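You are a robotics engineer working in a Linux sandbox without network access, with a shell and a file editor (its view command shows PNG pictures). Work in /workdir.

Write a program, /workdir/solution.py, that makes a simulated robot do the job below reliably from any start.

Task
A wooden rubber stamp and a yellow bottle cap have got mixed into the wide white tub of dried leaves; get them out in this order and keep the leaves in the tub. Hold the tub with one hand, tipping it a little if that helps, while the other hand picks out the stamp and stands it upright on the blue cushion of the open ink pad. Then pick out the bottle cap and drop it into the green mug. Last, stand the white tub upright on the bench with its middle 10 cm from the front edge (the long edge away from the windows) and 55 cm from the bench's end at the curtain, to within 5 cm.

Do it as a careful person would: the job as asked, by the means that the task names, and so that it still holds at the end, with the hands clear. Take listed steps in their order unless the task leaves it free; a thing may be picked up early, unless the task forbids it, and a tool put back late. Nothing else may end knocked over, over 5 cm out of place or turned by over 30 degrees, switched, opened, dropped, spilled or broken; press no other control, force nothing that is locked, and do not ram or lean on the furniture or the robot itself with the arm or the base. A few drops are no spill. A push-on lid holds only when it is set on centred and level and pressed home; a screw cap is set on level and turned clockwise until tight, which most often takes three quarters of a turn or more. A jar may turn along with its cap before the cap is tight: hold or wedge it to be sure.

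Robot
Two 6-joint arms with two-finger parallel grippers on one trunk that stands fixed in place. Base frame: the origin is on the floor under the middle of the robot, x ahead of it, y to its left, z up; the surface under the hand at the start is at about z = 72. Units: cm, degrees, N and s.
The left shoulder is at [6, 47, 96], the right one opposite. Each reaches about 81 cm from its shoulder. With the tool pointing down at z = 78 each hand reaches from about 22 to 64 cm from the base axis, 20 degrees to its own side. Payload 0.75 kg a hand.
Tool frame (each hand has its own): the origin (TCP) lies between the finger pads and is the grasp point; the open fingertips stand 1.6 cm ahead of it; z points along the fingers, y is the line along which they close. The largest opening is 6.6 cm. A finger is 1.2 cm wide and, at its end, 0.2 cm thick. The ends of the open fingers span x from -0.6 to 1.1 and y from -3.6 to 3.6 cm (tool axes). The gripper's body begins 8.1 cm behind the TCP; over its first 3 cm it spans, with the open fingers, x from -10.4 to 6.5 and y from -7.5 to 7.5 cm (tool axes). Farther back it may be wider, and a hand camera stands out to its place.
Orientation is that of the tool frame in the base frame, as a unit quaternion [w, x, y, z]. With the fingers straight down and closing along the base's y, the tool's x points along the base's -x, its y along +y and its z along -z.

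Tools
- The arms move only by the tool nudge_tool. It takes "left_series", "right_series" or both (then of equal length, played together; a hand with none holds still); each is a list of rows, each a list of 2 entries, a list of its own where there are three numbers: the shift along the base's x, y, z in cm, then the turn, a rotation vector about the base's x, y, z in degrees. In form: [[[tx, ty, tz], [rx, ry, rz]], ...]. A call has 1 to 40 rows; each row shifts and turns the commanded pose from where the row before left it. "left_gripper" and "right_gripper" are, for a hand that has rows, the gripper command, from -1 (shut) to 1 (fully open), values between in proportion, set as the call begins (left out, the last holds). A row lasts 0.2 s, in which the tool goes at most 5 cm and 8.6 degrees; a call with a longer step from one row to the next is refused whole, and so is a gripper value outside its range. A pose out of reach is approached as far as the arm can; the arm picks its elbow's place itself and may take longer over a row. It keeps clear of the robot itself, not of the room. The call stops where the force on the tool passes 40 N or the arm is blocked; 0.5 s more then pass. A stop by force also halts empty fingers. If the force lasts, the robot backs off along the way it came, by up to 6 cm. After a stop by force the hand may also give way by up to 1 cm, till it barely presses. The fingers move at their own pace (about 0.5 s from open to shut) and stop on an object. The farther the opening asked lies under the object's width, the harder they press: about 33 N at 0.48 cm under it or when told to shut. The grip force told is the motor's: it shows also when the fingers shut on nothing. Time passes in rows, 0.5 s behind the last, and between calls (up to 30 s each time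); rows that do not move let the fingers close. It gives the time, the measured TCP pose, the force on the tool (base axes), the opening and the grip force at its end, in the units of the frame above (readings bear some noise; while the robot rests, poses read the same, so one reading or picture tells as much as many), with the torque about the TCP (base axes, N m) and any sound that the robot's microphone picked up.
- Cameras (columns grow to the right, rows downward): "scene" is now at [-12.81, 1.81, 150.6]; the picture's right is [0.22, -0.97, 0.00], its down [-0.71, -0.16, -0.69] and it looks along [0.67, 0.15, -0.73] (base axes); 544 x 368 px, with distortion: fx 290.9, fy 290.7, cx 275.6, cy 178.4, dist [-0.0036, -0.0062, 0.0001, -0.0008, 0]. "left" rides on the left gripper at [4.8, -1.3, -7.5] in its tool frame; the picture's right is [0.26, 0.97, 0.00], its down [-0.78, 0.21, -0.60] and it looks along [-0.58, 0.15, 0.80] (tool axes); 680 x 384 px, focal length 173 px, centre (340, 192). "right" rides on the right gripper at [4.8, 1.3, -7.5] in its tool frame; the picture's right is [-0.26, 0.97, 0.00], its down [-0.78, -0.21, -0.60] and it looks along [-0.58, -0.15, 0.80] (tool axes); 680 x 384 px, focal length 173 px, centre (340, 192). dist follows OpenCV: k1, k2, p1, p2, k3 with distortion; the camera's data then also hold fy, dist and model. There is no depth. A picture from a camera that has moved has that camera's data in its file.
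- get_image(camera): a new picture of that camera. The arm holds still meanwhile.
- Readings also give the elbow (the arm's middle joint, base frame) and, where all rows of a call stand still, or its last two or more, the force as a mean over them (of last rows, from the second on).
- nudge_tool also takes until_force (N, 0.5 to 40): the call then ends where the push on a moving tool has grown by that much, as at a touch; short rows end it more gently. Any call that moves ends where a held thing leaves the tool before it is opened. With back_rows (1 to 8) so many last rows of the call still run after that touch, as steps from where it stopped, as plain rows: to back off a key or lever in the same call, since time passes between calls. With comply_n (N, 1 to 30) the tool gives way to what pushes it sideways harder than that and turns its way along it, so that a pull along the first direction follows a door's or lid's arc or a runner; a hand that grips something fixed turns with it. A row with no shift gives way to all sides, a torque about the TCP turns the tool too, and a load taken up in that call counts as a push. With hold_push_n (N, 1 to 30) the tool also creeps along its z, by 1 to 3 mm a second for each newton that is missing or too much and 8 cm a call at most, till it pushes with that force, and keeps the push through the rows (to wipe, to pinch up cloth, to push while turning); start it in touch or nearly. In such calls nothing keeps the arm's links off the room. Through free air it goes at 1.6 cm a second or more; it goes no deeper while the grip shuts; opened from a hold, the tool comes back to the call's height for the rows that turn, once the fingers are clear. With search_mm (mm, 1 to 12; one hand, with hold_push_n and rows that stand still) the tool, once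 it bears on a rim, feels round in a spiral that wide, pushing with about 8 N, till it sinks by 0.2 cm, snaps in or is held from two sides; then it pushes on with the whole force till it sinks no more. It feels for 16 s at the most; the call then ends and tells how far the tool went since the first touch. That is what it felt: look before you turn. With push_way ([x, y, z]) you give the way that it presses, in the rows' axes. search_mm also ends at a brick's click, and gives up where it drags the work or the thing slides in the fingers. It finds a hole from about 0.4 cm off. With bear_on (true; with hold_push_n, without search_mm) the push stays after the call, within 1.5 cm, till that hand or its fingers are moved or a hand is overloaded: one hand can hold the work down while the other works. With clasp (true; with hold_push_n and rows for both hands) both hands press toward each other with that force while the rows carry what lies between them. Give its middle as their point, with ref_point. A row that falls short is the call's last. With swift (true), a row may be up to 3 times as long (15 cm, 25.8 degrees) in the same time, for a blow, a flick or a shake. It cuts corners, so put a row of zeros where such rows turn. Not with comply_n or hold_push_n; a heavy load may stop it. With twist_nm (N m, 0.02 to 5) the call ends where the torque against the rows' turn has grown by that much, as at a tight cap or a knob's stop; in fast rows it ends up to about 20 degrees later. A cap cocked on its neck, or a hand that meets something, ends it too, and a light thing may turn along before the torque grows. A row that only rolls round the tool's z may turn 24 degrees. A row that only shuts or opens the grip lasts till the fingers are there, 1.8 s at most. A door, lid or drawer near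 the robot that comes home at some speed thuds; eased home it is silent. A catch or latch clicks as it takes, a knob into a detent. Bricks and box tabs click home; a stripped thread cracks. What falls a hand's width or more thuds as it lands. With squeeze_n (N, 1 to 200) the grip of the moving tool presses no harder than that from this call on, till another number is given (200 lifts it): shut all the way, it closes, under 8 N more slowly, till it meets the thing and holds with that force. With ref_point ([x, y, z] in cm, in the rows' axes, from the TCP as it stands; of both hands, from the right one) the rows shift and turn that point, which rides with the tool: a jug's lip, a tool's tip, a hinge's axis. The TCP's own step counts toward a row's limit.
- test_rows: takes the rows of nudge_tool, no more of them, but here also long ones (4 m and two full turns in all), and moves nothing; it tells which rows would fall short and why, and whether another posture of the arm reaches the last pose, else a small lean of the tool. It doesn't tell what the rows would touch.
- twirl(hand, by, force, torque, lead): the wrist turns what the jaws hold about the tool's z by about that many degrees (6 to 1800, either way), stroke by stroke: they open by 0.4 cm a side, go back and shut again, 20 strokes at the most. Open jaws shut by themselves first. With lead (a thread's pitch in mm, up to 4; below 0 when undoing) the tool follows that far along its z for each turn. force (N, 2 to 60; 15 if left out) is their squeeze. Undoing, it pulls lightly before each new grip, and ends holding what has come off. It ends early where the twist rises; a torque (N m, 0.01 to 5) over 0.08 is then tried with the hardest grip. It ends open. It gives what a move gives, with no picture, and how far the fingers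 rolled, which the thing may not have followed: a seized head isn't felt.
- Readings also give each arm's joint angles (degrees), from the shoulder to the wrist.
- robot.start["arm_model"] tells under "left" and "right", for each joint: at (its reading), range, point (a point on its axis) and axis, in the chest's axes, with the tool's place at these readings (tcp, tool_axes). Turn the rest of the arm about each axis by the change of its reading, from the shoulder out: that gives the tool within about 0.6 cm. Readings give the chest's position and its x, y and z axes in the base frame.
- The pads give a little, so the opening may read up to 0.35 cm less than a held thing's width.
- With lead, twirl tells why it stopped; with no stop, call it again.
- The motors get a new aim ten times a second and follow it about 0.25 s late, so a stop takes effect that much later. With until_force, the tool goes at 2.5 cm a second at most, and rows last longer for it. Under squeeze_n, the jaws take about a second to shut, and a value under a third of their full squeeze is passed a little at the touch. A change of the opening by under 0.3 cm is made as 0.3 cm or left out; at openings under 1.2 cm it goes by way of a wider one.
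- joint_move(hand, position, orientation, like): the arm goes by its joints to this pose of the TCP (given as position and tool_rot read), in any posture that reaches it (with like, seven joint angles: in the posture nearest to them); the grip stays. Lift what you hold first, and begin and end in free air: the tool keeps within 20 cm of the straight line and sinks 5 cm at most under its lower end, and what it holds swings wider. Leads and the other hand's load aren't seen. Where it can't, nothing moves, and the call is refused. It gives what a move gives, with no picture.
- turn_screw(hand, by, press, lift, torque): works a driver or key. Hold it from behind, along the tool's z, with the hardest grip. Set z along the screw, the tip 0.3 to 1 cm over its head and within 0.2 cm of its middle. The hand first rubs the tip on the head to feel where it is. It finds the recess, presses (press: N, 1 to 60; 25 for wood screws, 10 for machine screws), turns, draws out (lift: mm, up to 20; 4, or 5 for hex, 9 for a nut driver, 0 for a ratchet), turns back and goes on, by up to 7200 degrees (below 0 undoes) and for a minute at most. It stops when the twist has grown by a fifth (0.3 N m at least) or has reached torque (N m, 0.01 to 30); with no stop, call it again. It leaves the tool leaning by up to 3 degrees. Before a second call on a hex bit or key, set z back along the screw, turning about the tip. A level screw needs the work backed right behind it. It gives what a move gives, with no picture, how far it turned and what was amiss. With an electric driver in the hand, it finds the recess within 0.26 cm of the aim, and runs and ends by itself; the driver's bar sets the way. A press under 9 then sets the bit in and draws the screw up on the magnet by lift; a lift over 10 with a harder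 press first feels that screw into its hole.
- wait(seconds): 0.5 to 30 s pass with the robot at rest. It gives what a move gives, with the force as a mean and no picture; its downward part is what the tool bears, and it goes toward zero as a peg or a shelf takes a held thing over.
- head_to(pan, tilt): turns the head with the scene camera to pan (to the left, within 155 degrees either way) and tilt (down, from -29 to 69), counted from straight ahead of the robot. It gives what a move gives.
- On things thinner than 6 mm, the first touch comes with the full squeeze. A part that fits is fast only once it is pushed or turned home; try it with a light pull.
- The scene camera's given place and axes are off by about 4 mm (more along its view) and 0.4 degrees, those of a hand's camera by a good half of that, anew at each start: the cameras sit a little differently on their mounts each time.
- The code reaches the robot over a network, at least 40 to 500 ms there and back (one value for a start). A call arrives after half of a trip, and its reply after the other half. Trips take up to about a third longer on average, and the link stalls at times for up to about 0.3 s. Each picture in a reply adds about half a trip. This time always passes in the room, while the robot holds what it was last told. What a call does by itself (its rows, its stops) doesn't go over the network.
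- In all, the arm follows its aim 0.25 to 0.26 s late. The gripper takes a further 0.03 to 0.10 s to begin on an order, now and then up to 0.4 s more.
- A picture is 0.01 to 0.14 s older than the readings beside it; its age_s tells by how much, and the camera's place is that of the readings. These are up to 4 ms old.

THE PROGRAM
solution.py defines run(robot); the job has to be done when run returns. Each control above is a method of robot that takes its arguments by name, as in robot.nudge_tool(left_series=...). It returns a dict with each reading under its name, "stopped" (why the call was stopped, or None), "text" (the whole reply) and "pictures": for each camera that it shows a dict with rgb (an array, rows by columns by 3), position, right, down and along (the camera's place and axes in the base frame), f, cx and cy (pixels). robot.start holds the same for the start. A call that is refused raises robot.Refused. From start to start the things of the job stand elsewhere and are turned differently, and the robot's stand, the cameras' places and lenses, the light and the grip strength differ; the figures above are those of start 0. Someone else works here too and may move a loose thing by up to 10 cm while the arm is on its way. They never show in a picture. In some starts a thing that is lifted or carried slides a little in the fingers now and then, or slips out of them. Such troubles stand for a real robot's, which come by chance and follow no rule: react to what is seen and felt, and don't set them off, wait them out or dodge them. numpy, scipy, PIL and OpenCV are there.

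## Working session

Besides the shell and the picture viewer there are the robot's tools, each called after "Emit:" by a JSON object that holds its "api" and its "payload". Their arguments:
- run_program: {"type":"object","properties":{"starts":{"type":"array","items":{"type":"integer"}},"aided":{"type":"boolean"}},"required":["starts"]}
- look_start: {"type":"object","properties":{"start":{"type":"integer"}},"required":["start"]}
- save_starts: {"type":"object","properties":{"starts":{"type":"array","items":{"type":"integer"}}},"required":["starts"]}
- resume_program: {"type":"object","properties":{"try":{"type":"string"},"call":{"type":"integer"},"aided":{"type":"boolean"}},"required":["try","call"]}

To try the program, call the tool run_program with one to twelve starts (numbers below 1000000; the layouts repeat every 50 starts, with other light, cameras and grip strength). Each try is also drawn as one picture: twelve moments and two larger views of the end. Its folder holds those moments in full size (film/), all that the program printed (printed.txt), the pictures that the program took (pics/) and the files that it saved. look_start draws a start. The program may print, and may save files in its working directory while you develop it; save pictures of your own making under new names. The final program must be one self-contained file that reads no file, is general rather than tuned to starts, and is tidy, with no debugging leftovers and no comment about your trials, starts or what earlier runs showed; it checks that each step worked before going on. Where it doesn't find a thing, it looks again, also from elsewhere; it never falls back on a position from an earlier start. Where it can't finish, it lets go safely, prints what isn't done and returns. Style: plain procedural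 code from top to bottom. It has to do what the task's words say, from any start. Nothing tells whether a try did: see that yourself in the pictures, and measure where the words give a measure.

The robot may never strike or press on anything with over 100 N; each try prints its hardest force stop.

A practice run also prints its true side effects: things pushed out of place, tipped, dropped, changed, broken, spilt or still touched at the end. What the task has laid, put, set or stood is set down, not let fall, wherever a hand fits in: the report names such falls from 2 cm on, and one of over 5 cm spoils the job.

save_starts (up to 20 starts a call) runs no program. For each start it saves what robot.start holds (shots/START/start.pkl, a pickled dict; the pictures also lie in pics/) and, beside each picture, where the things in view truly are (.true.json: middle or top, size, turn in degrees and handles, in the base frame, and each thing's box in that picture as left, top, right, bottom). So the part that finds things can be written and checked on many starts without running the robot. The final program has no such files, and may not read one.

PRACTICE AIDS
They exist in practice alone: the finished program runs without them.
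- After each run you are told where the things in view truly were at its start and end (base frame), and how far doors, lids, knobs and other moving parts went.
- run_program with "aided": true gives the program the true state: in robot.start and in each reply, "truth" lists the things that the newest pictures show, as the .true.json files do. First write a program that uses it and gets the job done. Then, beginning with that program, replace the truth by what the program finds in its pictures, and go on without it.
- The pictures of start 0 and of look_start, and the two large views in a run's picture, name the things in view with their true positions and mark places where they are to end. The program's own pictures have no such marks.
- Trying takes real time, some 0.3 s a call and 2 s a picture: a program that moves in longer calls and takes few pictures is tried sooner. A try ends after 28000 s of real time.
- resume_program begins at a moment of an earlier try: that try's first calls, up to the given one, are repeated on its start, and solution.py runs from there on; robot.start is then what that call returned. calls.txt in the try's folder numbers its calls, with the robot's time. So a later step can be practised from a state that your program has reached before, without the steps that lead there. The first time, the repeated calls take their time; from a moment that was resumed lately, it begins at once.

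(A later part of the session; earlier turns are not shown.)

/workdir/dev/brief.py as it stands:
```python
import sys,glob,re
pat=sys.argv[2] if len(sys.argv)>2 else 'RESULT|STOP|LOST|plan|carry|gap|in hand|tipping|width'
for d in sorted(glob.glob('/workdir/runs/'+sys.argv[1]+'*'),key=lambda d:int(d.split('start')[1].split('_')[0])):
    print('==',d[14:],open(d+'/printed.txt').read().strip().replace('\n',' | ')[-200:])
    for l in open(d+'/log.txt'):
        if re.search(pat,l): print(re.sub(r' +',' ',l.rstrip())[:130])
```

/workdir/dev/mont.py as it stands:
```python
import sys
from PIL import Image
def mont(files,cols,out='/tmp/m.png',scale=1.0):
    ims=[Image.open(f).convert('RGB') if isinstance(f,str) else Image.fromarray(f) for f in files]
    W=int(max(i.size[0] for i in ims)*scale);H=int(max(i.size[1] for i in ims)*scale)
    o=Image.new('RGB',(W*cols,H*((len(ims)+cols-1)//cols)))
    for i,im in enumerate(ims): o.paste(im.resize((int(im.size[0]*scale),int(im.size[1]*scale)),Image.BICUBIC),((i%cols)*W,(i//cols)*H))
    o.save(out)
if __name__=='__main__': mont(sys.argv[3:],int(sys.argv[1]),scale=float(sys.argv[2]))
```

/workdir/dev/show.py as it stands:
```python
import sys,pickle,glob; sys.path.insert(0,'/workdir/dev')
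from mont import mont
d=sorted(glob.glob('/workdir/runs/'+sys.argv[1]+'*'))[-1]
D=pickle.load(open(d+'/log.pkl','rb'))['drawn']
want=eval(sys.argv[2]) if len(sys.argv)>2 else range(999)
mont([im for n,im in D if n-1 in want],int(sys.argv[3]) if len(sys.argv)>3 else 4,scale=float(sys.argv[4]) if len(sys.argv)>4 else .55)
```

```bash
cd /workdir && python dev/brief.py 023 "RESULT|STOP|LOST|plan|carry|gap|patches| cap " | cut -c1-220
```

```text
== 023_start10 Done: the stamp is on the cushion, the cap in the mug and the tub at its place. | time 417.0 pictures 58
 19.9 RESULT stamp [21.7 8.09 5.20] -27.6 0.00
 19.9 plan stamp True 2.34 [9.55 35.0 34.2 0.00 0.30 0.52 -2.21 -150.1 -51.2 0.95 0.00 0.00]
 19.9 plan moved stamp 1.05 [-50.7 28.1 -11.9 0.00 0.30 0.18 -1.26 -165.4 -50.0 0.59 -5.48 6.93]
 19.9 carry hand=right grip=[-141.4 -0.02 0.76] end=[33.9 3.20] yaw=0.00 bow=-0.04 price=0.00
 70.5 RESULT stamp [13.4 5.96 5.20] -27.7 0.00
 70.5 plan stamp True 1.35 [-49.0 30.6 -13.0 0.00 0.30 0.13 -4.00 -166.3 -50.6 0.78 0.00 0.00]
107.7 replan stamp 0.68 [-50.0 29.7 -8.13 0.00 0.30 0.28 -0.15 -124.0 -48.6 0.10 0.00 0.00]
115.2 gap 1.92 off [-0.01 -0.14 0.04]
159.7 RESULT stamp [0.09 -0.12 6.20] 0.88 0.00
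175.8 cap [32.2 3.47 73.1] from tub [-1.46 0.02] share 0.74 score 226.3
175.8 plan cap True 10.3 [-40.0 24.3 0.63 0.26 -25.1 44.8 0.09 0.00 0.00 0.00]
175.8 plan moved cap 0.94 [0.06 21.6 0.84 -0.21 -10.5 -46.6 0.03 2.09 -7.20 -61.2]
175.8 carry hand=left grip=[-155.0 -0.12 0.61] end=[35.8 -3.75] yaw=-61.1 bow=0.33 price=0.00
231.9 cap [36.4 -3.50 73.1] from tub [0.01 -0.43] share 0.95 score 359.5
231.9 plan cap True 0.92 [180.0 5.73 0.52 0.15 -127.0 38.0 0.29 0.00 0.00 0.00]
263.0 refit cap [-0.03 0.25 0.00] share 0.87
263.0 replan cap 0.28 [-170.2 8.21 0.89 -0.01 -180.4 -1.74 0.59 0.00 0.00 0.00]
269.4 refit cap [0.11 -0.07 0.00] share 0.82
274.9 gap 0.05 off [0.63 0.50 -0.93]
289.4 cap [36.3 -1.68 73.1] from tub [0.21 1.49] share 0.97 score 372.0
289.4 plan cap True 0.66 [7.89 18.9 0.96 0.02 -7.41 -52.2 0.21 0.00 0.00 0.00]
326.5 refit cap [-0.32 0.11 -0.02] share 0.94
326.5 replan cap 0.46 [-4.84 18.9 0.77 -0.02 -174.3 2.13 0.50 0.00 0.00 0.00]
330.4 refit cap [0.06 0.01 -0.07] share 0.94
335.5 gap 0.41 off [0.26 0.14 -0.13]
362.5 RESULT cap in mug 0.81
369.6 RESULT tub [8.49 1.96] goal [27.8 -5.41]
369.6 carry hand=right grip=[3.03 0.01 0.92] end=[27.8 -5.41] yaw=-0.33 bow=0.02 price=0.00
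407.1 RESULT tub [0.15 0.10] goal [27.8 -5.41]
411.7 RESULT stamp [0.15 0.05 6.20] 0.62 0.00
== 023_start11 Done: the stamp is on the cushion, the cap in the mug and the tub at its place. | time 279.5 pictures 45
 16.6 RESULT stamp [-32.2 -5.83 5.20] 11.7 0.00
 16.6 plan stamp True 0.65 [-35.1 37.6 0.81 0.00 0.30 0.83 0.68 -163.0 -45.0 0.11 0.00 0.00]
 49.1 replan stamp 0.71 [-37.4 37.6 1.43 0.00 0.30 0.89 1.18 -102.5 -22.9 0.99 0.00 0.00]
 56.6 gap 1.51 off [0.08 0.14 0.15]
 98.5 RESULT stamp [-0.21 0.33 6.20] 1.30 0.00
114.1 cap [37.0 6.53 73.1] from tub [-2.40 -0.32] share 0.77 score 259.6
114.1 plan cap True 102.0 [-40.0 2.05 0.89 -0.46 -41.5 52.6 0.38 0.00 0.00 0.00]
114.1 plan moved cap 0.91 [2.48 24.0 0.66 0.03 -10.8 -47.5 0.15 -7.52 -8.90 -87.4]
114.1 carry hand=left grip=[142.2 -0.05 0.04] end=[31.9 -2.06] yaw=-87.4 bow=-0.01 price=0.00
166.2 cap [31.7 -0.05 73.1] from tub [-0.52 1.85] share 0.77 score 232.3
166.2 plan cap True 0.70 [-3.04 21.4 0.84 0.05 -17.9 -53.2 0.40 0.00 0.00 0.00]
197.2 refit cap [0.70 -0.90 -0.01] share 0.72
197.2 replan cap 0.33 [17.7 14.8 0.97 -0.08 -178.8 1.02 0.76 0.00 0.00 0.00]
201.9 refit cap [0.05 -0.06 0.14] share 0.70
206.3 gap 0.58 off [0.24 -0.33 -0.05]
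232.1 RESULT cap in mug 0.72
238.9 RESULT tub [4.45 -7.98] goal [28.7 5.26]
238.9 carry hand=left grip=[174.9 0.09 0.23] end=[28.7 5.26] yaw=0.17 bow=-0.00 price=0.00
272.6 RESULT tub [0.25 -0.16] goal [28.7 5.26]
275.6 RESULT stamp [-0.21 0.35 6.20] 4.00 0.00
== 023_start12 Done: the stamp is on the cushion, the cap in the mug and the tub at its place. | time 358.1 pictures 50
 20.0 RESULT stamp [-3.39 -23.2 5.20] 55.4 0.00
 20.0 plan stamp True 1.48 [-177.3 39.6 13.2 0.00 0.30 0.01 2.80 -154.6 -38.3 0.24 0.00 0.00]
 58.8 replan stamp 2.38 [-177.3 39.0 13.1 0.00 0.30 0.00 2.16 -167.8 31.4 0.05 0.00 0.00]
 64.2 gap 0.67 off [0.14 0.10 0.03]
109.2 RESULT stamp [-0.54 0.82 6.20] 3.03 0.00
126.4 cap [45.3 2.34 73.1] from tub [0.31 1.08] share 0.52 score 82.3
126.4 plan cap True 5.47 [-42.1 31.4 0.92 0.04 -42.5 -38.0 0.05 0.00 0.00 0.00]
126.4 plan moved cap 1.37 [22.8 15.9 0.63 -0.23 4.92 -54.3 0.31 -10.8 -11.1 -12.1]
126.4 carry hand=right grip=[-144.1 1.64 0.86] end=[34.2 -9.85] yaw=-12.0 bow=-1.54 price=0.01
177.4 cap [36.4 -8.82 73.1] from tub [2.13 1.11] share 0.82 score 260.7
177.4 plan cap True 3.86 [3.77 19.8 0.59 0.21 -5.84 -40.7 0.67 0.00 0.00 0.00]
177.4 plan moved cap 0.87 [0.00 25.6 0.79 -0.25 -16.0 -52.4 0.11 -0.37 1.51 70.6]
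177.4 carry hand=right grip=[120.8 -2.40 0.45] end=[34.0 -8.39] yaw=70.6 bow=-0.11 price=0.00
224.9 cap [34.6 -5.56 73.1] from tub [0.40 2.24] share 0.84 score 272.8
224.9 plan cap True 0.69 [7.91 21.5 0.57 0.02 -10.4 -55.0 0.06 0.00 0.00 0.00]
260.4 refit cap [-0.64 -0.22 0.08] share 0.90
260.4 replan cap 0.09 [0.16 22.3 0.68 0.01 51.0 7.54 0.75 0.00 0.00 0.00]
264.6 refit cap [0.07 -0.01 -0.02] share 0.86
269.8 gap 0.56 off [0.37 -0.22 0.01]
297.4 RESULT cap in mug 0.85
305.1 RESULT tub [0.02 -9.82] goal [34.1 -0.07]
305.1 carry hand=right grip=[-151.1 0.12 0.24] end=[34.1 -0.07] yaw=0.06 bow=0.02 price=0.00
349.6 RESULT tub [0.02 0.16] goal [34.1 -0.07]
353.5 RESULT stamp [-0.51 1.06 6.20] 2.00 0.00
== 023_start18 Done: the stamp is on the cushion, the cap in the mug and the tub at its place. | time 410.6 pictures 50
 19.4 RESULT stamp [-21.8 -10.4 5.20] 9.56 0.00
 19.4 plan stamp True 0.70 [-29.8 31.5 11.9 0.00 0.30 0.99 -0.62 -165.9 -46.7 0.58 0.00 0.00]
 66.1 replan stamp 0.47 [-24.2 34.1 12.7 0.00 0.30 0.71 0.82 -86.9 25.1 0.16 0.00 0.00]
 73.9 gap 1.78 off [-0.07 0.12 0.11]
123.2 RESULT stamp [-0.23 -0.02 6.20] 1.37 0.00
141.1 cap [39.5 7.83 73.1] from tub [-0.72 1.39] share 0.83 score 264.6
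141.1 plan cap True 6.61 [-39.3 33.6 0.56 0.16 11.6 38.0 0.27 0.00 0.00 0.00]
141.1 plan moved cap 0.65 [-0.03 20.8 0.67 -0.06 -14.8 -56.1 0.09 -3.76 -7.38 -79.5]
141.1 carry hand=left grip=[157.7 0.36 0.14] end=[36.5 -0.94] yaw=-79.5 bow=-0.06 price=0.00
205.2 cap [38.6 -1.23 73.1] from tub [2.24 -0.23] share 0.70 score 194.5
205.2 plan cap True 2.77 [16.7 21.0 0.99 -0.05 5.38 -42.8 0.88 0.00 0.00 0.00]
205.2 plan moved cap 0.40 [0.01 23.9 0.79 0.03 -15.6 -53.7 0.12 -0.87 0.95 29.5]
205.2 carry hand=right grip=[-58.0 0.02 0.49] end=[35.5 -0.05] yaw=29.5 bow=-0.07 price=0.00
261.5 cap [37.6 0.26 73.1] from tub [1.86 0.48] share 0.79 score 239.0
261.5 plan cap True 0.61 [4.88 21.8 0.79 -0.03 -9.11 -49.0 0.25 0.00 0.00 0.00]
307.1 refit cap [-0.05 0.55 0.01] share 0.59
307.1 replan cap 1.62 [-9.72 21.8 0.82 -0.17 146.7 8.62 0.67 0.00 0.00 0.00]
312.3 refit cap [-0.05 0.09 -0.06] share 0.60
315.6 gap 0.49 off [0.06 0.19 0.04]
347.3 RESULT cap in mug 0.78
357.3 RESULT tub [6.65 -6.15] goal [29.2 5.40]
357.3 carry hand=left grip=[137.9 -0.01 0.41] end=[29.2 5.40] yaw=0.10 bow=0.00 price=0.00
401.6 RESULT tub [-0.11 -0.04] goal [29.2 5.40]
405.7 RESULT stamp [-0.21 -0.10 6.20] 2.90 0.00
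== 023_start19 Done: the stamp is on the cushion, the cap in the mug and the tub at its place. | time 428.5 pictures 65
 20.2 RESULT stamp [16.7 -16.5 5.20] -59.1 0.00
 20.2 plan stamp True 2.59 [25.5 33.3 16.8 0.00 0.30 0.31 3.19 -126.5 -34.7 0.71 0.00 0.00]
 20.2 plan moved stamp 0.70 [-57.7 37.5 1.83 0.00 0.30 0.02 -1.48 -110.1 41.8 0.85 -11.4 8.76]
 20.2 carry hand=right grip=[-137.3 -2.05 0.71] end=[32.6 5.15] yaw=-0.06 bow=0.39 price=0.00
 70.2 RESULT stamp [2.34 -14.6 5.20] -62.5 0.00
 70.2 plan stamp True 0.75 [126.3 37.2 3.00 0.00 0.30 0.58 -1.37 -111.8 41.1 1.00 0.00 0.00]
104.8 replan stamp 0.92 [124.0 35.4 2.69 0.00 0.30 0.93 -0.22 -276.1 10.1 0.29 0.00 0.00]
111.2 gap 1.13 off [-0.15 -0.18 0.09]
153.7 RESULT stamp [0.65 -0.52 6.20] -2.66 0.00
168.4 cap [30.4 5.07 73.2] from tub [-2.60 0.04] share 0.98 score 396.6
168.4 plan cap True 11.7 [-40.0 28.8 0.99 0.20 -12.4 46.6 0.05 0.00 0.00 0.00]
168.4 plan moved cap 0.54 [1.00 25.5 0.79 0.03 -16.0 -55.8 0.02 8.36 -10.3 -85.6]
168.4 carry hand=right grip=[-83.0 0.19 0.08] end=[41.3 -5.26] yaw=-85.7 bow=-0.09 price=0.00
213.8 cap [41.3 -2.87 73.1] from tub [-0.07 2.43] share 0.99 score 363.1
213.8 plan cap True 0.35 [0.22 24.1 0.98 0.02 -16.4 -56.2 0.09 0.00 0.00 0.00]
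245.0 refit cap [1.29 -2.50 0.06] share 0.77
245.0 replan cap 3.87 [101.6 27.4 0.53 0.03 -46.9 -6.82 1.00 0.00 0.00 0.00]
248.6 refit cap [-0.06 -0.71 -0.02] share 0.98
252.5 STOPPED right stopped in row 5 (right hand): the force on the tool passed its limit at 40 N (the readings are from after the
252.5 gap 3.44 off [2.14 0.66 -1.82]
266.0 cap [42.9 -6.37 73.1] from tub [1.16 -0.76] share 0.99 score 397.9
266.0 plan cap True 10.2 [40.0 34.0 0.99 0.17 45.0 -51.3 0.93 0.00 0.00 0.00]
266.0 plan moved cap 1.03 [6.23 18.8 0.58 -0.01 -7.98 -50.7 0.52 -0.09 -0.37 119.0]
266.0 carry hand=right grip=[-87.6 1.57 0.69] end=[41.7 -6.02] yaw=119.1 bow=-1.22 price=0.01
308.5 cap [42.3 -4.71 73.1] from tub [0.09 1.06] share 0.98 score 366.0
308.5 plan cap True 0.89 [3.70 17.9 0.51 -0.04 -9.58 -51.5 0.80 0.00 0.00 0.00]
341.6 refit cap [-0.21 -0.07 0.04] share 0.97
341.6 replan cap 1.40 [-7.33 17.2 0.64 -0.09 156.2 0.57 0.98 0.00 0.00 0.00]
346.5 refit cap [0.06 0.00 -0.01] share 0.96
350.8 gap 0.27 off [0.12 0.05 -0.17]
380.5 RESULT cap in mug 0.83
386.8 RESULT tub [9.24 -1.36] goal [33.4 -4.59]
386.8 carry hand=right grip=[-152.8 0.08 0.73] end=[33.4 -4.59] yaw=-0.20 bow=-0.01 price=0.00
419.0 RESULT tub [-0.14 -0.17] goal [33.4 -4.59]
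423.8 RESULT stamp [0.72 -0.56 6.20] -1.51 0.00
== 023_start20 Done: the stamp is on the cushion, the cap in the mug and the tub at its place. | time 645.1 pictures 81
 20.0 RESULT stamp [-6.16 -29.8 5.20] 80.2 0.00
 20.0 plan stamp True 2.77 [-172.4 36.2 20.0 0.00 0.30 0.88 6.51 -154.1 -30.7 0.72 0.00 0.00]
 20.0 plan moved stamp 1.58 [123.0 22.6 -7.95 0.00 0.30 0.56 -1.37 -91.3 41.4 0.40 -5.54 2.77]
 20.0 carry hand=left grip=[179.2 0.03 0.97] end=[39.0 8.35] yaw=0.02 bow=-0.03 price=0.00
 63.1 RESULT stamp [-11.3 -26.2 5.20] -33.8 0.00
 63.1 plan stamp True 0.58 [-87.4 39.9 15.1 0.00 0.30 0.40 0.05 -164.4 -29.5 0.52 0.00 0.00]
105.0 replan stamp 0.47 [-94.9 38.0 17.4 0.00 0.30 0.40 -0.17 -197.4 -53.8 0.20 0.00 0.00]
111.1 gap 1.62 off [0.06 -0.12 -0.06]
166.7 RESULT stamp [-1.10 -1.90 6.20] -37.6 0.00
166.7 plan stamp False 0.04 [-59.8 28.7 0.26 0.00 0.30 0.15 -0.12 -72.1 -52.9 0.79 0.00 0.00]
172.3 replan stamp 0.03 [-67.0 29.3 -0.45 0.00 0.30 0.21 -0.13 -59.6 -46.1 1.00 0.00 0.00]
179.6 gap 63.9 off [0.03 -0.06 0.13]
205.0 RESULT stamp [0.66 -0.42 6.20] -0.88 0.00
222.8 cap [39.9 11.4 73.1] from tub [1.00 1.74] share 0.80 score 243.2
222.8 plan cap True 11.7 [-12.4 34.0 0.95 0.39 -44.6 -41.9 0.28 0.00 0.00 0.00]
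222.8 plan moved cap 1.18 [-0.02 24.2 0.66 -0.19 -9.53 -44.1 0.49 0.61 -10.1 -31.1]
222.8 carry hand=left grip=[167.4 0.90 0.73] end=[39.5 -0.45] yaw=-31.0 bow=-0.05 price=0.00
282.9 cap [41.2 0.60 73.1] from tub [1.70 0.99] share 0.81 score 255.8
282.9 plan cap True 0.97 [-0.65 22.2 0.79 0.04 -15.9 -55.0 0.13 0.00 0.00 0.00]
325.9 refit cap [-2.48 -2.50 0.04] share 0.84
338.6 cap [39.3 -2.88 73.1] from tub [-0.75 -1.46] share 0.95 score 374.1
338.6 plan cap True 16.3 [-6.06 0.02 0.55 0.36 -5.26 46.1 0.76 0.00 0.00 0.00]
338.6 plan moved cap 1.50 [1.43 21.7 0.92 -0.11 -9.33 -46.1 0.48 -0.61 1.02 143.8]
338.6 carry hand=right grip=[-139.2 11.3 0.66] end=[38.3 -0.78] yaw=135.6 bow=-5.57 price=1.54
407.8 cap [39.2 -0.94 73.1] from tub [0.75 -0.36] share 0.94 score 353.5
407.8 plan cap True 4.25 [41.2 23.1 0.63 0.01 41.5 -39.3 0.29 0.00 0.00 0.00]
407.8 plan moved cap 2.63 [-180.0 0.65 0.76 0.36 -126.5 42.5 0.63 -1.53 -2.79 -67.9]
407.8 carry hand=left grip=[59.1 -0.11 0.61] end=[37.0 -3.38] yaw=-67.8 bow=0.07 price=0.00
470.7 cap [36.2 -3.55 73.1] from tub [-0.54 -0.04] share 0.93 score 350.3
470.7 plan cap True 5.12 [175.1 26.1 0.79 0.10 -165.5 -39.3 0.21 0.00 0.00 0.00]
470.7 plan moved cap 3.40 [180.0 7.18 0.99 -0.09 -131.4 42.6 0.59 2.33 1.25 111.4]
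470.7 carry hand=right grip=[159.4 6.30 0.77] end=[39.1 -2.20] yaw=111.2 bow=5.76 price=0.16
527.9 cap [39.7 -3.15 73.1] from tub [0.66 -0.93] share 0.94 score 358.0
527.9 plan cap False 2.15 [38.7 8.42 0.90 -0.07 -130.6 -4.98 0.04 0.00 0.00 0.00]
536.8 refit cap [-0.01 0.07 0.02] share 0.90
536.8 replan cap 1.65 [37.1 9.16 0.63 -0.06 25.3 0.73 0.19 0.00 0.00 0.00]
542.5 refit cap [0.05 -0.04 -0.04] share 0.92
545.6 gap 32.7 off [-0.04 -0.01 -0.15]
566.1 RESULT cap in mug 0.79
576.4 RESULT tub [6.11 -6.14] goal [32.7 3.74]
576.4 carry hand=left grip=[-58.3 -0.06 0.66] end=[32.7 3.74] yaw=-0.10 bow=0.01 price=0.00
626.4 RESULT tub [0.07 -0.00] goal [32.7 3.74]
637.0 RESULT stamp [0.72 -0.33 6.20] 3.04 0.00
```

```bash
cd /workdir && sed -n '/^111.1 *gap/,/^179/p' runs/023_start20/log.txt | grep -v "move" | cut -c1-200; echo; sed -n '/^213.8/,/^266/p' runs/023_start19/log.txt | cut -c1-250
```

```text
111.1    gap 1.62 off [0.06 -0.12 -0.06]
113.5    fingers left 0 -> 2.42 33.2 None
116.2    tipping [59.7 16.1 1.02] 0.16
128.2    glance pad [-11.8 2.58 4.00] 0.85
128.2    bend left [-0.39 -2.16 0.32 -1.03 -0.03 0.98] 0.00
135.3    see left pad pic 18 [-0.19 0.34 -0.13] share 0.94
135.3       learn left err [0.19 -0.34 0.13 1.75 2.28] offs [0.23 -1.44 1.25 0.11 -3.31 1.53]
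138.4    in hand [0.39 -0.15 -1.14] [11.7 -3.62 15.2] 0.80 width 2.42
143.9    in hand [0.16 -0.10 -0.60] [-0.43 -5.48 11.0] 0.78 width 2.42
150.3    fingers left 6.60 -> 6.59 0.70 None
153.9    fingers right 2.80 -> 2.81 0.10 None
163.3    bend left [4.57 0.30 -1.86 -0.72 -0.94 0.64] 0.01
166.7    see left pad pic 21 [1.18 0.62 -0.19] share 0.74
166.7       learn left err [-1.18 -0.62 0.19 2.20 3.17] offs [0.13 -1.66 1.41 -0.34 -3.22 1.37]
166.7    stamp up [47.4 34.7 79.6] -34.4 share 0.84 score 669.9 | fallen [48.0 31.5 76.1] 100.0 0.89 673.3
166.7 RESULT stamp [-1.10 -1.90 6.20] -37.6 0.00
166.7 plan stamp False 0.04 [-59.8 28.7 0.26 0.00 0.30 0.15 -0.12 -72.1 -52.9 0.79 0.00 0.00]
170.2    fingers left 6.60 -> 6.59 0.00 None
172.3    see left pad pic 22 [-0.23 -0.00 -0.30] share 0.79
172.3       learn left err [0.23 0.00 0.30 1.51 1.60] offs [0.19 -1.83 1.31 -0.63 -3.03 1.27]
172.3    refit stamp [-0.15 -0.06 0.04] share 0.83
172.3 replan stamp 0.03 [-67.0 29.3 -0.45 0.00 0.30 0.21 -0.13 -59.6 -46.1 1.00 0.00 0.00]
175.1    see left pad pic 23 [0.04 -0.16 0.04] share 0.75
175.1       learn left err [-0.04 0.16 -0.04 2.13 1.49] offs [0.25 -1.77 1.33 -0.73 -2.91 1.18]
175.1    refit stamp [-0.10 -0.20 0.03] share 0.82

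213.8    move right 0 left [0.01 -0.01 -0.71] [-0.25 0.43 -0.05]
213.8    see right tub pic 29 [-0.07 -0.31 0.08] share 0.91
213.8       learn right err [0.07 0.31 -0.08 -0.64 -0.32] offs [0.76 0.13 -0.49 -0.25 0.66 -1.44]
213.8    cap [41.3 -2.87 73.1] from tub [-0.07 2.43] share 0.99 score 363.1
213.8 plan cap True 0.35 [0.22 24.1 0.98 0.02 -16.4 -56.2 0.09 0.00 0.00 0.00]
220.7    move right 0 left [-0.21 -0.11 -0.05] [-0.20 0.25 0.09]
221.8    fingers left 2.80 -> 2.81 0.00 None
221.8 survey tub [41.3 -5.47 77.6] share 0.99
221.8 survey mug [27.9 -24.4 81.5] share 1.00
221.8 survey pad [38.5 19.1 73.4] share 0.66
221.8    glance tub [-5.64 -1.76 5.00] 0.30
229.2    move left 0 left [-0.11 0.08 -1.45] [1.58 0.40 -0.41]
230.3    move left 1 left [-0.06 -0.03 0.03] [-0.35 0.09 -0.02]
230.3    see left tub pic 31 [-0.53 -0.39 0.39] share 0.93
230.3       learn left err [0.53 0.39 -0.39 -0.33 0.26] offs [1.31 -0.21 0.76 -0.67 2.57 -0.34]
232.0    see left tub pic 32 [-0.06 0.00 -0.08] share 0.55
232.0       learn left err [0.06 -0.00 0.08 -0.15 0.12] offs [1.31 -0.24 0.71 -0.69 2.67 -0.37]
233.8    move left 0 left [-0.16 -0.04 -0.14] [-0.08 0.33 -0.18]
233.8    pinch [160.4 -56.2 0.09] off [0.21 -0.05 -0.03]
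235.0    fingers left 2.20 -> 2.21 0.00 None
236.0    fingers left 1.50 -> 1.50 0.00 None
237.2    fingers left 0 -> 0.39 32.7 None
238.4    fingers right 4.05 -> 4.09 0.00 None
245.0    move right 0 left [0.08 0.53 -0.33] [-0.23 0.13 -0.11]
245.0    see right tub pic 34 [0.52 -0.77 -0.12] share 0.50
245.0       learn right err [-0.52 0.77 0.12 -0.60 0.80] offs [1.29 0.12 -0.76 -0.56 0.96 -2.30]
245.0    refit cap [1.29 -2.50 0.06] share 0.77
245.0 replan cap 3.87 [101.6 27.4 0.53 0.03 -46.9 -6.82 1.00 0.00 0.00 0.00]
245.0    bend right [-6.35 -4.66 -1.77 1.65 0.59 -3.63] 0.03
248.6    see right tub pic 35 [-0.18 -0.05 -0.11] share 0.61
248.6       learn right err [0.18 0.05 0.11 0.60 0.54] offs [1.32 -0.02 -0.75 -0.84 0.87 -0.77]
248.6    refit cap [-0.06 -0.71 -0.02] share 0.98
250.9    move right 0 left [0.43 1.01 2.61] [2.22 -1.75 0.56]
252.5 STOPPED right stopped in row 5 (right hand): the force on the tool passed its limit at 40 N (the readings are from after the stop); the commanded pose is now the measured one [-1.20 -0.90 1.50]
252.5    gap 3.44 off [2.14 0.66 -1.82]
253.6    fingers right 4.05 -> 4.06 0.10 None
255.4    move right 0 left [0.12 -0.07 -0.25] [-0.48 0.10 -0.03]
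256.6    fingers left 2.80 -> 2.79 0.00 None
258.2    move left 0 left [0.07 -0.01 0.46] [-0.25 0.59 0.14]
264.7    move left 0 left [-0.22 -0.06 -0.03] [-0.26 0.94 0.05]
266.0    see right tub pic 37 [0.71 0.29 0.02] share 0.92
```

```bash
cd /workdir && python dev/show.py 023_start20 "[15,16,17,18,19,20,21,22]" 2 1.0 && cp /tmp/m.png /tmp/m1.png && python dev/show.py 023_start19 "[29,32,33,34,35,36,37]" 2 1.0
```

```text
(no output)
```

View /tmp/m1.png

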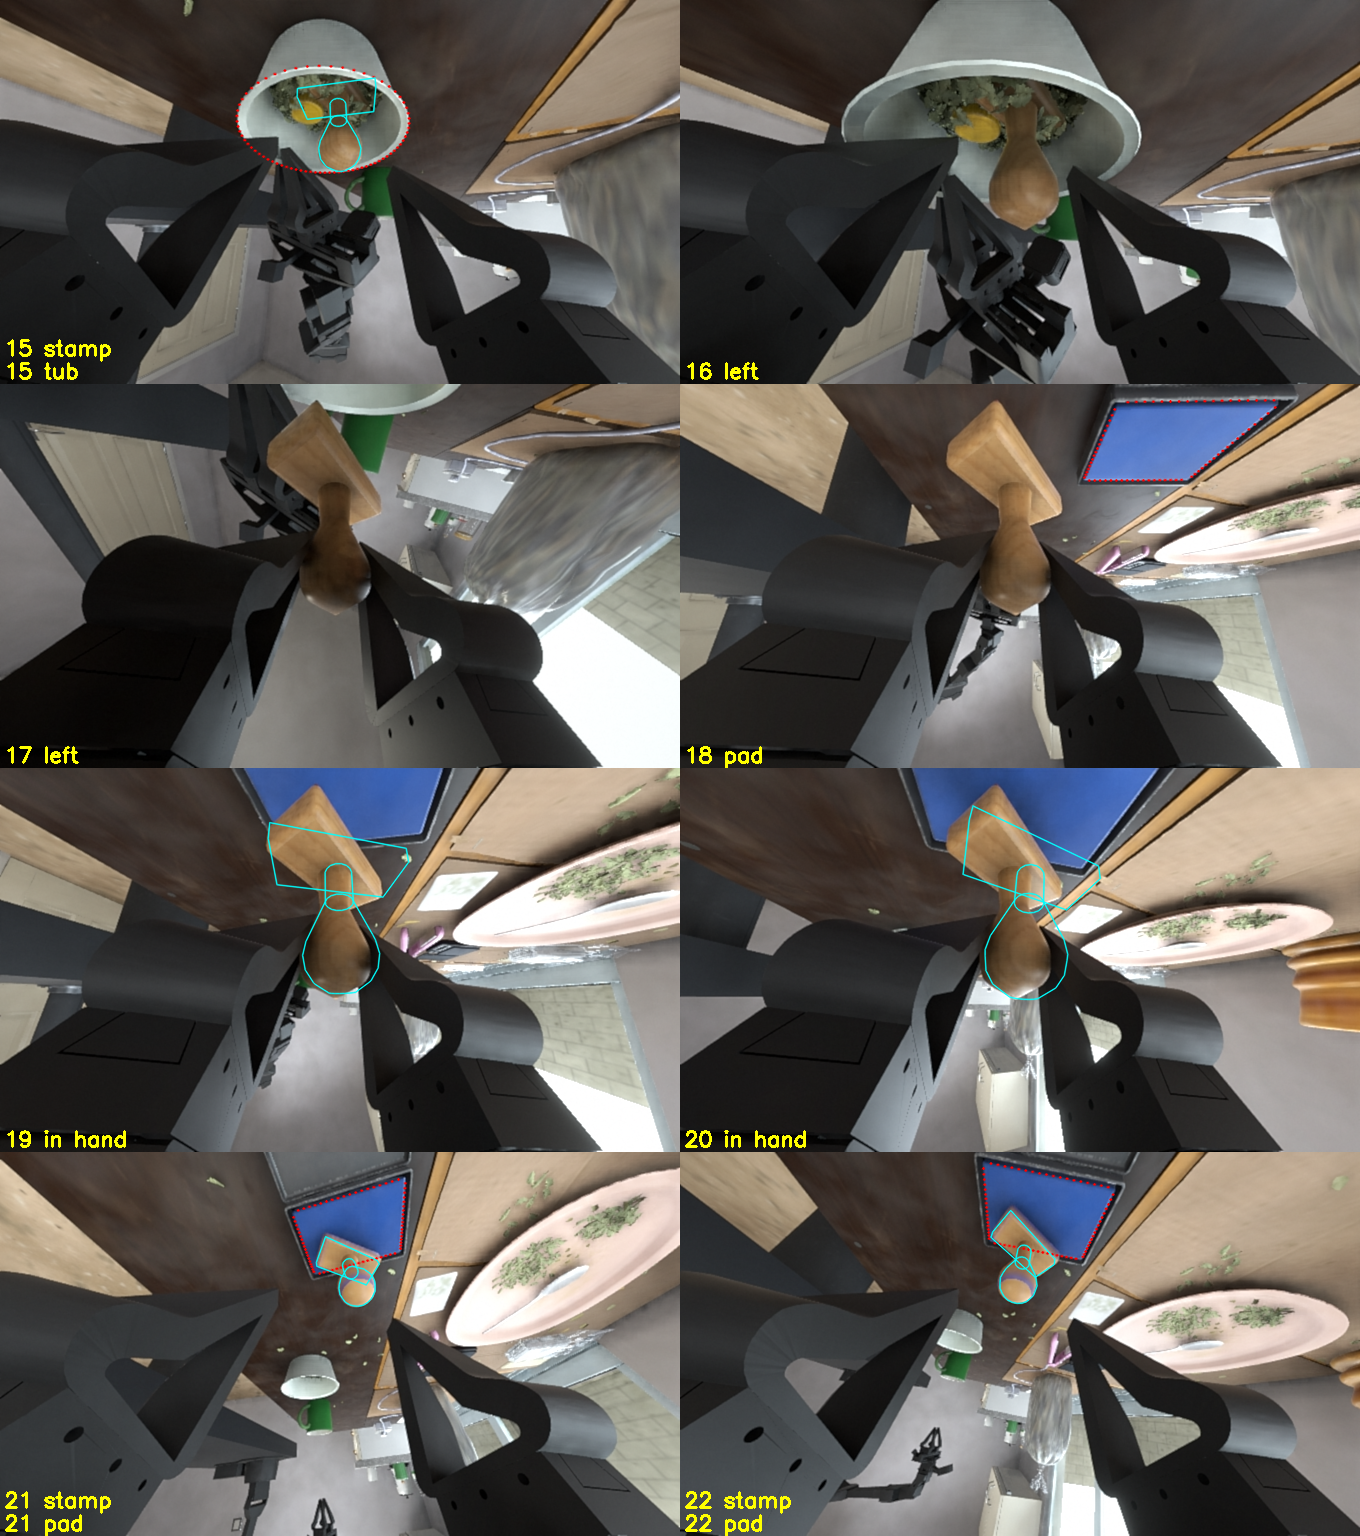

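View /tmp/m.png

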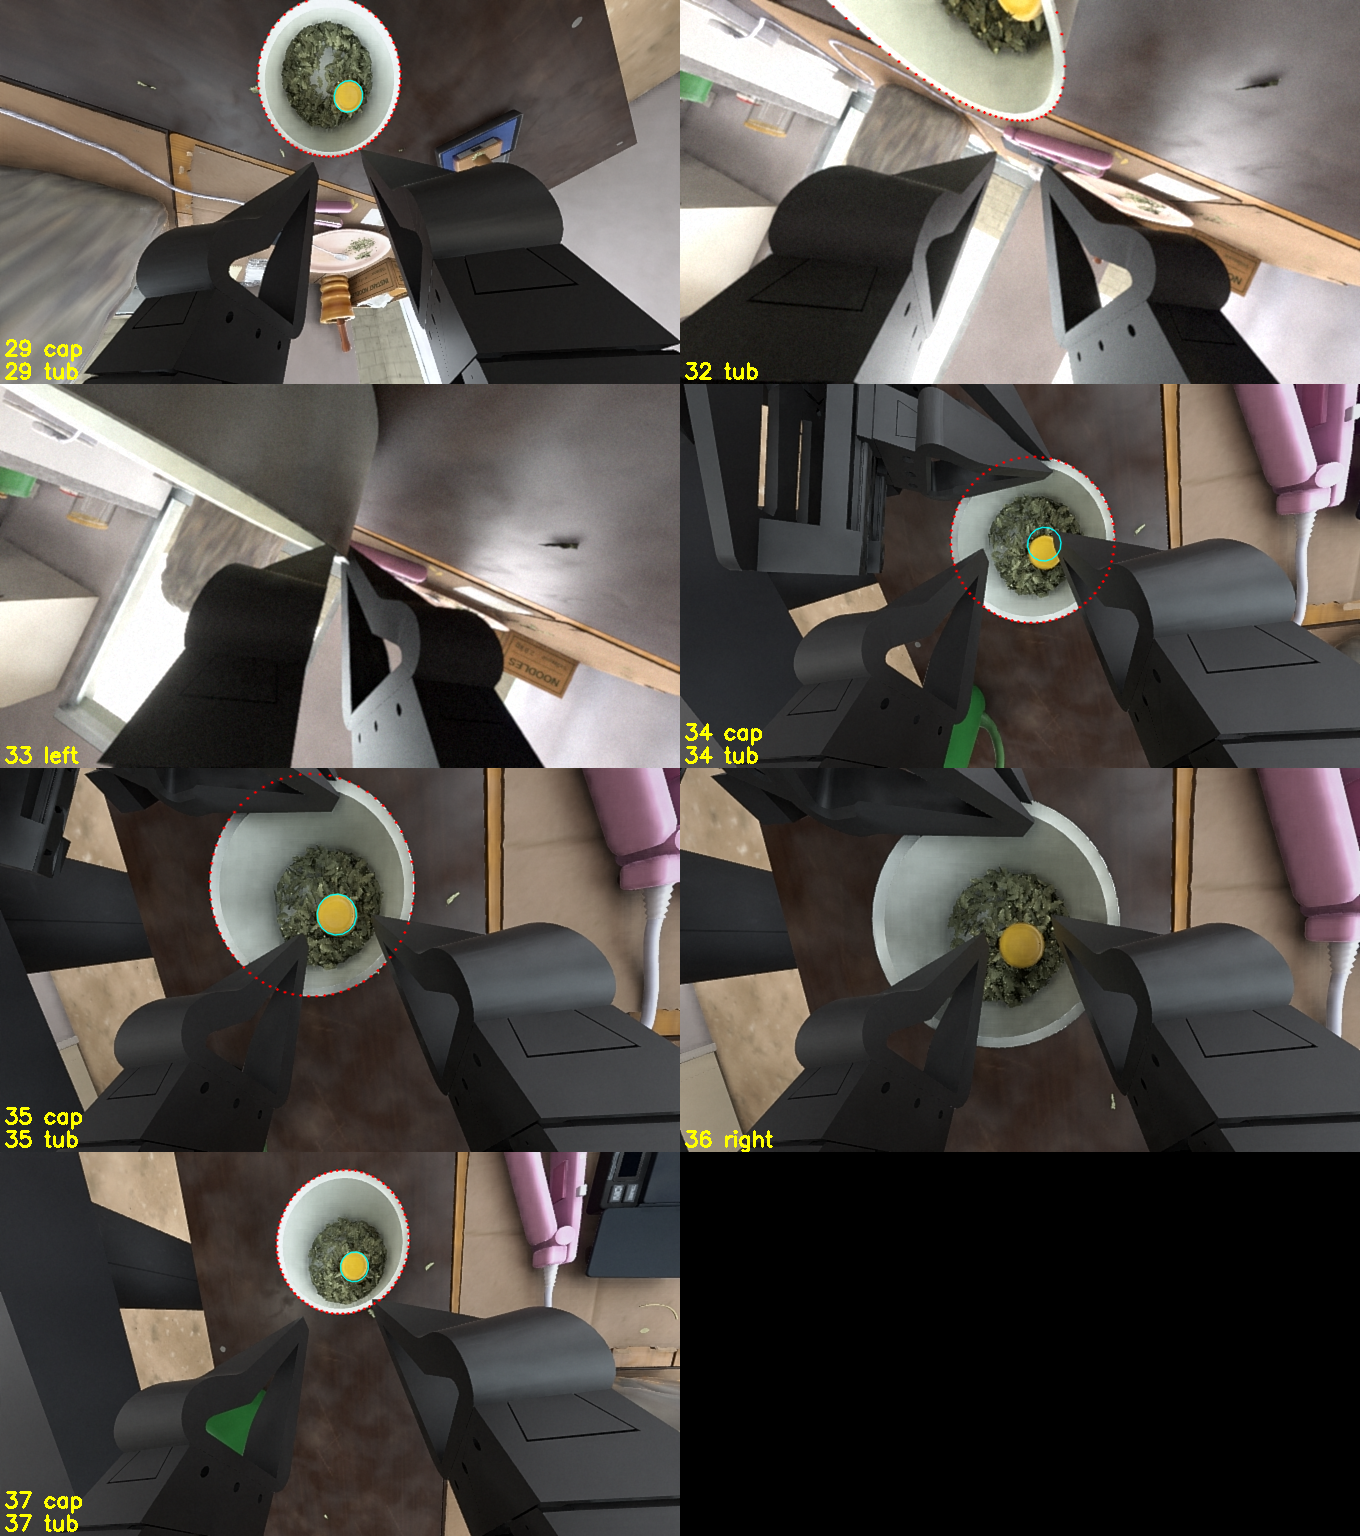

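```bash
cd /workdir && grep -nE " (23[0-9])\.[0-9]" runs/023_start19/calls.txt | cut -c1-200 | head -20; echo; grep -E "pinch|fingers (left|right) 0 " runs/023_start20/log.txt; grep -nE " (31[0-9]|32[0-2])\.[0-9]" runs/023_start20/calls.txt | cut -c1-200 | head -20; ls dev
```

```text
123:123 230.3 s nudge_tool
124:124 230.4 s get_image
125:125 232.0 s nudge_tool
126:126 232.1 s get_image
127:127 233.8 s nudge_tool
128:128 235.0 s nudge_tool
129:129 236.0 s nudge_tool
130:130 237.2 s nudge_tool
131:131 237.2 s get_image
132:132 238.4 s nudge_tool

 36.8    pinch [179.2 0.03 0.97] off [0.16 0.05 0.18]
 41.4    fingers left 0 -> 0.35 32.5 None
 89.6    pinch [-164.4 -29.5 0.52] off [0.01 0.04 0.08]
 93.7    fingers right 0 -> 0.43 32.9 None
113.5    fingers left 0 -> 2.42 33.2 None
181.8    fingers left 0 -> 2.57 33.1 None
250.7    pinch [167.4 0.90 0.73] off [0.01 0.11 0.04]
255.3    fingers left 0 -> 0.20 33.2 None
307.3    pinch [45.6 -55.0 0.13] off [-0.08 0.13 -0.13]
311.9    fingers left 0 -> 0.59 33.0 None
368.4    pinch [-139.2 11.3 0.66] off [0.06 -0.08 0.15]
372.6    fingers right 0 -> 0.23 33.1 None
435.8    pinch [59.1 -0.11 0.61] off [-0.08 0.15 0.04]
440.1    fingers left 0 -> 0.27 33.3 None
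492.8    pinch [159.4 6.30 0.77] off [-0.15 -0.01 -0.05]
497.2    fingers right 0 -> 0.23 32.5 None
548.2    fingers right 0 -> 3.08 12.8 None
598.6    pinch [-58.3 -0.06 0.66] off [-0.05 0.15 0.16]
603.2    fingers left 0 -> 0.31 33.5 None
150:150 310.3 s nudge_tool
151:151 311.9 s nudge_tool
152:152 312.3 s get_image
153:153 314.0 s nudge_tool
154:154 322.9 s nudge_tool
base.py
brief.py
cam.py
ed.py
fake.py
fric.py
geom0.py
hand.py
mont.py
probe_pinch.py
probe_tip.py
rim0.py
show.py
showlog.py
showp.py
sol_dev.py
solution_017.py
src_v1
src_v2
t1.py
t10.py
t11.py
t12.py
t13.py
t2.py
t3.py
t4.py
t5.py
t6.py
t7.py
t8.py
t9.py
```

```bash
cd /workdir && cat dev/probe_pinch.py; ls runs | tail -40; cat dev/ed.py
```

```text
def run(robot):
    def tr(label, cam='left'):
        r = robot.get_image(camera=cam)
        T = r.get('truth')
        if isinstance(T, dict): T = T.get('things', T)
        out = []
        for t in T or []:
            if t['name'] in ('lid', 'leaf tub'):
                out.append('%s %s %s %s' % (t['name'], t['centre'], t.get('tilt'), t.get('yaw')))
        print(label, ' | '.join(out))
    def fingers(w, sq=200):
        s = robot.nudge_tool(left_series=[[[0, 0, 0], [0, 0, 0]]] * 2, left_gripper=2 * w / 6.6 - 1, squeeze_n=sq)
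        tr('%s %s: %s %s %s' % (w, sq, s['time_s'], s['left_width'], s['left_grip_force']))
    tr('start')
    for w in (2.0, 1.6, 1.25, 0.9, 0.55, 0.2):
        fingers(w)
003_start0
004_start0
005_start1
006_start0
007_start0
007_start6
008_start0
009_start0
010_start0
011_start0
012_start0
013_start0
015_start1
015_start2
015_start3
016_start2
017_start4
017_start5
017_start6
017_start7
017_start8
017_start9
018_start6
019_start6
020_start6
021_start6
022_start10
022_start11
022_start12
022_start13
022_start14
022_start15
022_start16
022_start17
023_start10
023_start11
023_start12
023_start18
023_start19
023_start20
import glob
def sub(old, new):
    hits=[f for f in glob.glob('/workdir/src/*.py') if old in open(f).read()]
    assert len(hits)==1, (hits, old)
    s=open(hits[0]).read(); assert s.count(old)==1,('twice',old)
    s=s.replace(old,new); open(hits[0],'w').write(s)
def func(name, new):
    """replace a whole top-level function"""
    import re
    hits=[f for f in glob.glob('/workdir/src/*.py') if '\ndef '+name+'(' in open(f).read()]
    assert len(hits)==1,(hits,name)
    s=open(hits[0]).read(); a=s.index('\ndef '+name+'(')+1
    m=re.search(r'\n\n\n(?=\S)',s[a:]); b=a+m.start()+1 if m else len(s)
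    if new: s=s[:a]+new.strip('\n')+'\n'+s[b:]
    else: s=s[:a]+s[b+2:]
    open(hits[0],'w').write(s)
def before(name, new):
    sub('\ndef '+name+'(', '\n'+new.strip('\n')+'\n\n\ndef '+name+'(')
```

```bash
cd /workdir && for r in 018 019 020 021; do echo == $r; cat runs/${r}_start6/printed.txt | cut -c1-200; done; sed -n 145,151p runs/023_start20/calls.txt
```

```text
== 018
start leaf tub [38.1, 1.9, 74.8] tilt 0 yaw 163.0 | lid [38.4, 3.1, 73.1] tilt 0 yaw -112.0
squeeze 6 270.5 0.59 6.9 [1.1, -0.8, 3.5] [43.04, 3.06, 77.55]
soft leaf tub [38.0, 1.8, 74.8] tilt 0 yaw 163.0 | lid [37.6, -2.0, 74.9] tilt 106 yaw 143.0
soft leaf tub [38.0, 1.8, 74.8] tilt 0 yaw 164.0 | lid [37.6, -1.9, 74.8] tilt 108 yaw 140.0
soft leaf tub [38.0, 1.8, 74.8] tilt 0 yaw 164.0 | lid [37.6, -1.9, 74.8] tilt 109 yaw 144.0
squeeze 12 275.8 0.58 12.3 [-5.1, 3.4, 4.4] [42.97, 3.06, 77.51]
12 leaf tub [37.9, 1.8, 74.8] tilt 0 yaw 163.0 | lid [37.6, -1.9, 74.7] tilt 109 yaw 146.0
12 leaf tub [37.9, 1.8, 74.8] tilt 0 yaw 163.0 | lid [37.7, -1.9, 74.7] tilt 109 yaw 147.0
12 leaf tub [37.9, 1.8, 74.8] tilt 0 yaw 163.0 | lid [37.7, -1.9, 74.7] tilt 109 yaw 149.0
squeeze 200 281.1 0.52 33.1 [-4.4, 3.7, 4.0] [42.94, 3.05, 77.49]
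full leaf tub [37.9, 1.8, 74.8] tilt 0 yaw 164.0 | lid [37.7, -1.9, 74.7] tilt 109 yaw 149.0
full leaf tub [37.9, 1.8, 74.8] tilt 0 yaw 164.0 | lid [37.7, -2.0, 74.7] tilt 109 yaw 149.0
full leaf tub [37.9, 1.8, 74.8] tilt 0 yaw 164.0 | lid [37.7, -2.0, 74.7] tilt 109 yaw 149.0
full leaf tub [37.9, 1.8, 74.8] tilt 0 yaw 164.0 | lid [37.7, -2.0, 74.7] tilt 109 yaw 150.0
open leaf tub [37.9, 1.8, 74.8] tilt 0 yaw 164.0 | lid [37.8, -2.0, 74.6] tilt 109 yaw 150.0
open leaf tub [37.9, 1.8, 74.8] tilt 0 yaw 164.0 | lid [37.9, -1.9, 74.5] tilt 111 yaw 152.0
squeeze 6 295.2 0.59 7.6 [-1.3, 0.8, 1.9] [42.92, 3.11, 77.31]
soft leaf tub [37.9, 1.9, 74.9] tilt 0 yaw 162.0 | lid [37.1, -1.1, 74.0] tilt 137 yaw 132.0
squeeze 200 296.5 0.54 33.1 [-2.0, 0.8, 3.5] [42.9, 3.1, 77.3]
full leaf tub [37.9, 1.9, 74.8] tilt 0 yaw 162.0 | lid [37.1, -1.0, 74.0] tilt 137 yaw 131.0
full leaf tub [37.9, 1.9, 74.8] tilt 0 yaw 162.0 | lid [37.1, -1.0, 74.0] tilt 138 yaw 131.0
open leaf tub [37.9, 1.9, 74.8] tilt 0 yaw 162.0 | lid [37.1, -1.0, 73.9] tilt 137 yaw 131.0
open leaf tub [37.9, 1.9, 74.8] tilt 0 yaw 162.0 | lid [37.1, -1.0, 73.9] tilt 141 yaw 129.0
squeeze 6 306.6 0.59 6.9 [1.8, -1.1, 2.3] [42.92, 3.06, 77.28]
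soft leaf tub [37.9, 2.0, 74.9] tilt 1 yaw 160.0 | lid [36.9, -0.7, 73.7] tilt 162 yaw 119.0
squeeze 200 307.9 0.52 32.8 [-0.8, 1.3, 3.2] [42.91, 3.07, 77.26]
full leaf tub [37.9, 2.0, 74.9] tilt 1 yaw 161.0 | lid [36.9, -0.6, 73.6] tilt 166 yaw 120.0
full leaf tub [37.9, 2.0, 74.9] tilt 0 yaw 161.0 | lid [36.9, -0.6, 73.6] tilt 166 yaw 120.0
open leaf tub [37.9, 2.0, 74.8] tilt 0 yaw 161.0 | lid [36.9, -0.6, 73.5] tilt 167 yaw 121.0
open leaf tub [37.9, 2.0, 74.8] tilt 0 yaw 161.0 | lid [36.9, -0.6, 73.5] tilt 169 yaw 122.0
squeeze 6 317.3 0.61 5.0 [-3.0, 1.1, 3.0] [42.84, 3.17, 77.13]
soft leaf tub [37.9, 2.1, 74.9] tilt 0 yaw 159.0 | lid [36.7, -0.4, 73.5] tilt 166 yaw 121.0
squeeze 200 318.6 0.61 4.7 [-2.1, 0.7, 3.0] [42.84, 3.17, 77.13]
full leaf tub [37.9, 2.1, 74.9] tilt 0 yaw 159.0 | lid [36.8, -0.4, 73.5] tilt 168 yaw 121.0
full leaf tub [37.9, 2.1, 74.9] tilt 0 yaw 159.0 | lid [36.8, -0.4, 73.5] tilt 168 yaw 121.0
== 019
start leaf tub [38.1, 1.9, 74.8] 0 163.0 | lid [38.4, 3.1, 73.1] 0 -112.0
2.0 200: 269.0 1.96 0.0 leaf tub [38.1, 1.9, 74.8] 0 163.0 | lid [38.2, 2.1, 73.5] 16 -107.0
1.6 200: 270.3 1.57 0.1 leaf tub [38.1, 1.9, 74.8] 0 163.0 | lid [38.2, 2.1, 73.4] 13 -108.0
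1.25 200: 271.7 1.26 0.0 leaf tub [38.1, 1.9, 74.8] 0 163.0 | lid [38.2, 2.1, 73.4] 13 -108.0
0.9 200: 273.0 0.92 0.5 leaf tub [38.1, 1.9, 74.8] 0 163.0 | lid [38.1, 2.1, 73.4] 13 -109.0
0.55 200: 275.1 0.52 26.9 leaf tub [38.0, 1.8, 74.8] 0 164.0 | lid [38.0, 2.0, 73.4] 13 -108.0
0.2 200: 276.4 0.56 17.5 leaf tub [38.0, 1.8, 74.8] 0 164.0 | lid [38.0, 2.0, 73.4] 12 -112.0
== 020
start leaf tub [38.1, 1.9, 74.8] 0 163.0 | lid [38.4, 3.1, 73.1] 0 -112.0
wait leaf tub [38.1, 1.9, 74.8] 0 163.0 | lid [38.4, 3.1, 73.1] 0 -112.0
wait leaf tub [38.1, 1.9, 74.8] 0 163.0 | lid [38.4, 3.1, 73.1] 0 -112.0
wait leaf tub [38.1, 1.9, 74.8] 0 163.0 | lid [38.4, 3.1, 73.1] 0 -112.0
2.5 200: 274.6 2.47 0.0 leaf tub [38.1, 1.9, 74.8] 0 163.0 | lid [38.2, 2.1, 73.5] 15 -107.0
2.2 200: 275.9 2.16 0.0 leaf tub [38.1, 1.9, 74.8] 0 163.0 | lid [38.2, 2.1, 73.4] 13 -110.0
0 200: 277.4 0.54 32.8 leaf tub [37.9, 1.9, 74.9] 0 163.0 | lid [38.1, 2.0, 73.4] 12 -110.0
== 021
start leaf tub [38.1, 1.9, 74.8] 0 163.0 | lid [38.4, 3.1, 73.1] 0 -112.0
0 200: 269.0 0.52 32.8 leaf tub [38.0, 1.7, 74.9] 0 165.0 | lid [39.5, -1.6, 74.6] 112 -172.0
2.8 200: 270.5 2.83 0.1 leaf tub [38.0, 1.7, 74.8] 0 165.0 | lid [39.5, -1.6, 74.5] 111 -171.0
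rest leaf tub [38.0, 1.7, 74.8] 0 165.0 | lid [39.5, -1.6, 74.4] 113 -172.0
1.6 200: 277.0 1.64 0.1 leaf tub [38.0, 1.7, 74.8] 0 165.0 | lid [39.5, -1.6, 74.3] 113 -172.0
0 200: 278.5 0.54 32.9 leaf tub [37.9, 1.8, 74.9] 1 163.0 | lid [38.7, -1.5, 74.3] 120 179.0
2.8 200: 279.8 2.84 0.1 leaf tub [37.9, 1.8, 74.8] 0 163.0 | lid [38.9, -1.4, 74.1] 119 -176.0
rest leaf tub [37.9, 1.8, 74.8] 0 163.0 | lid [38.9, -1.4, 74.1] 121 -177.0
1.6 200: 286.2 1.64 0.1 leaf tub [37.9, 1.8, 74.8] 0 163.0 | lid [38.8, -1.4, 74.1] 121 -177.0
0 200: 287.8 0.54 32.7 leaf tub [37.9, 1.9, 74.8] 0 161.0 | lid [38.6, -1.4, 74.1] 123 -178.0
2.8 200: 289.3 2.84 0.0 leaf tub [37.9, 1.9, 74.8] 0 161.0 | lid [38.6, -1.4, 74.1] 123 -178.0
rest leaf tub [37.9, 1.9, 74.8] 0 161.0 | lid [38.6, -1.4, 74.1] 123 -179.0
1.6 200: 295.7 1.64 0.1 leaf tub [37.9, 1.9, 74.8] 0 161.0 | lid [38.6, -1.4, 74.1] 123 -179.0
0 200: 297.2 0.54 33.0 leaf tub [37.8, 2.0, 74.8] 0 160.0 | lid [38.2, -1.1, 74.0] 135 168.0
145 303.1 s nudge_tool
146 304.4 s nudge_tool
147 304.8 s get_image
148 307.3 s nudge_tool
149 308.8 s nudge_tool
150 310.3 s nudge_tool
151 311.9 s nudge_tool
```

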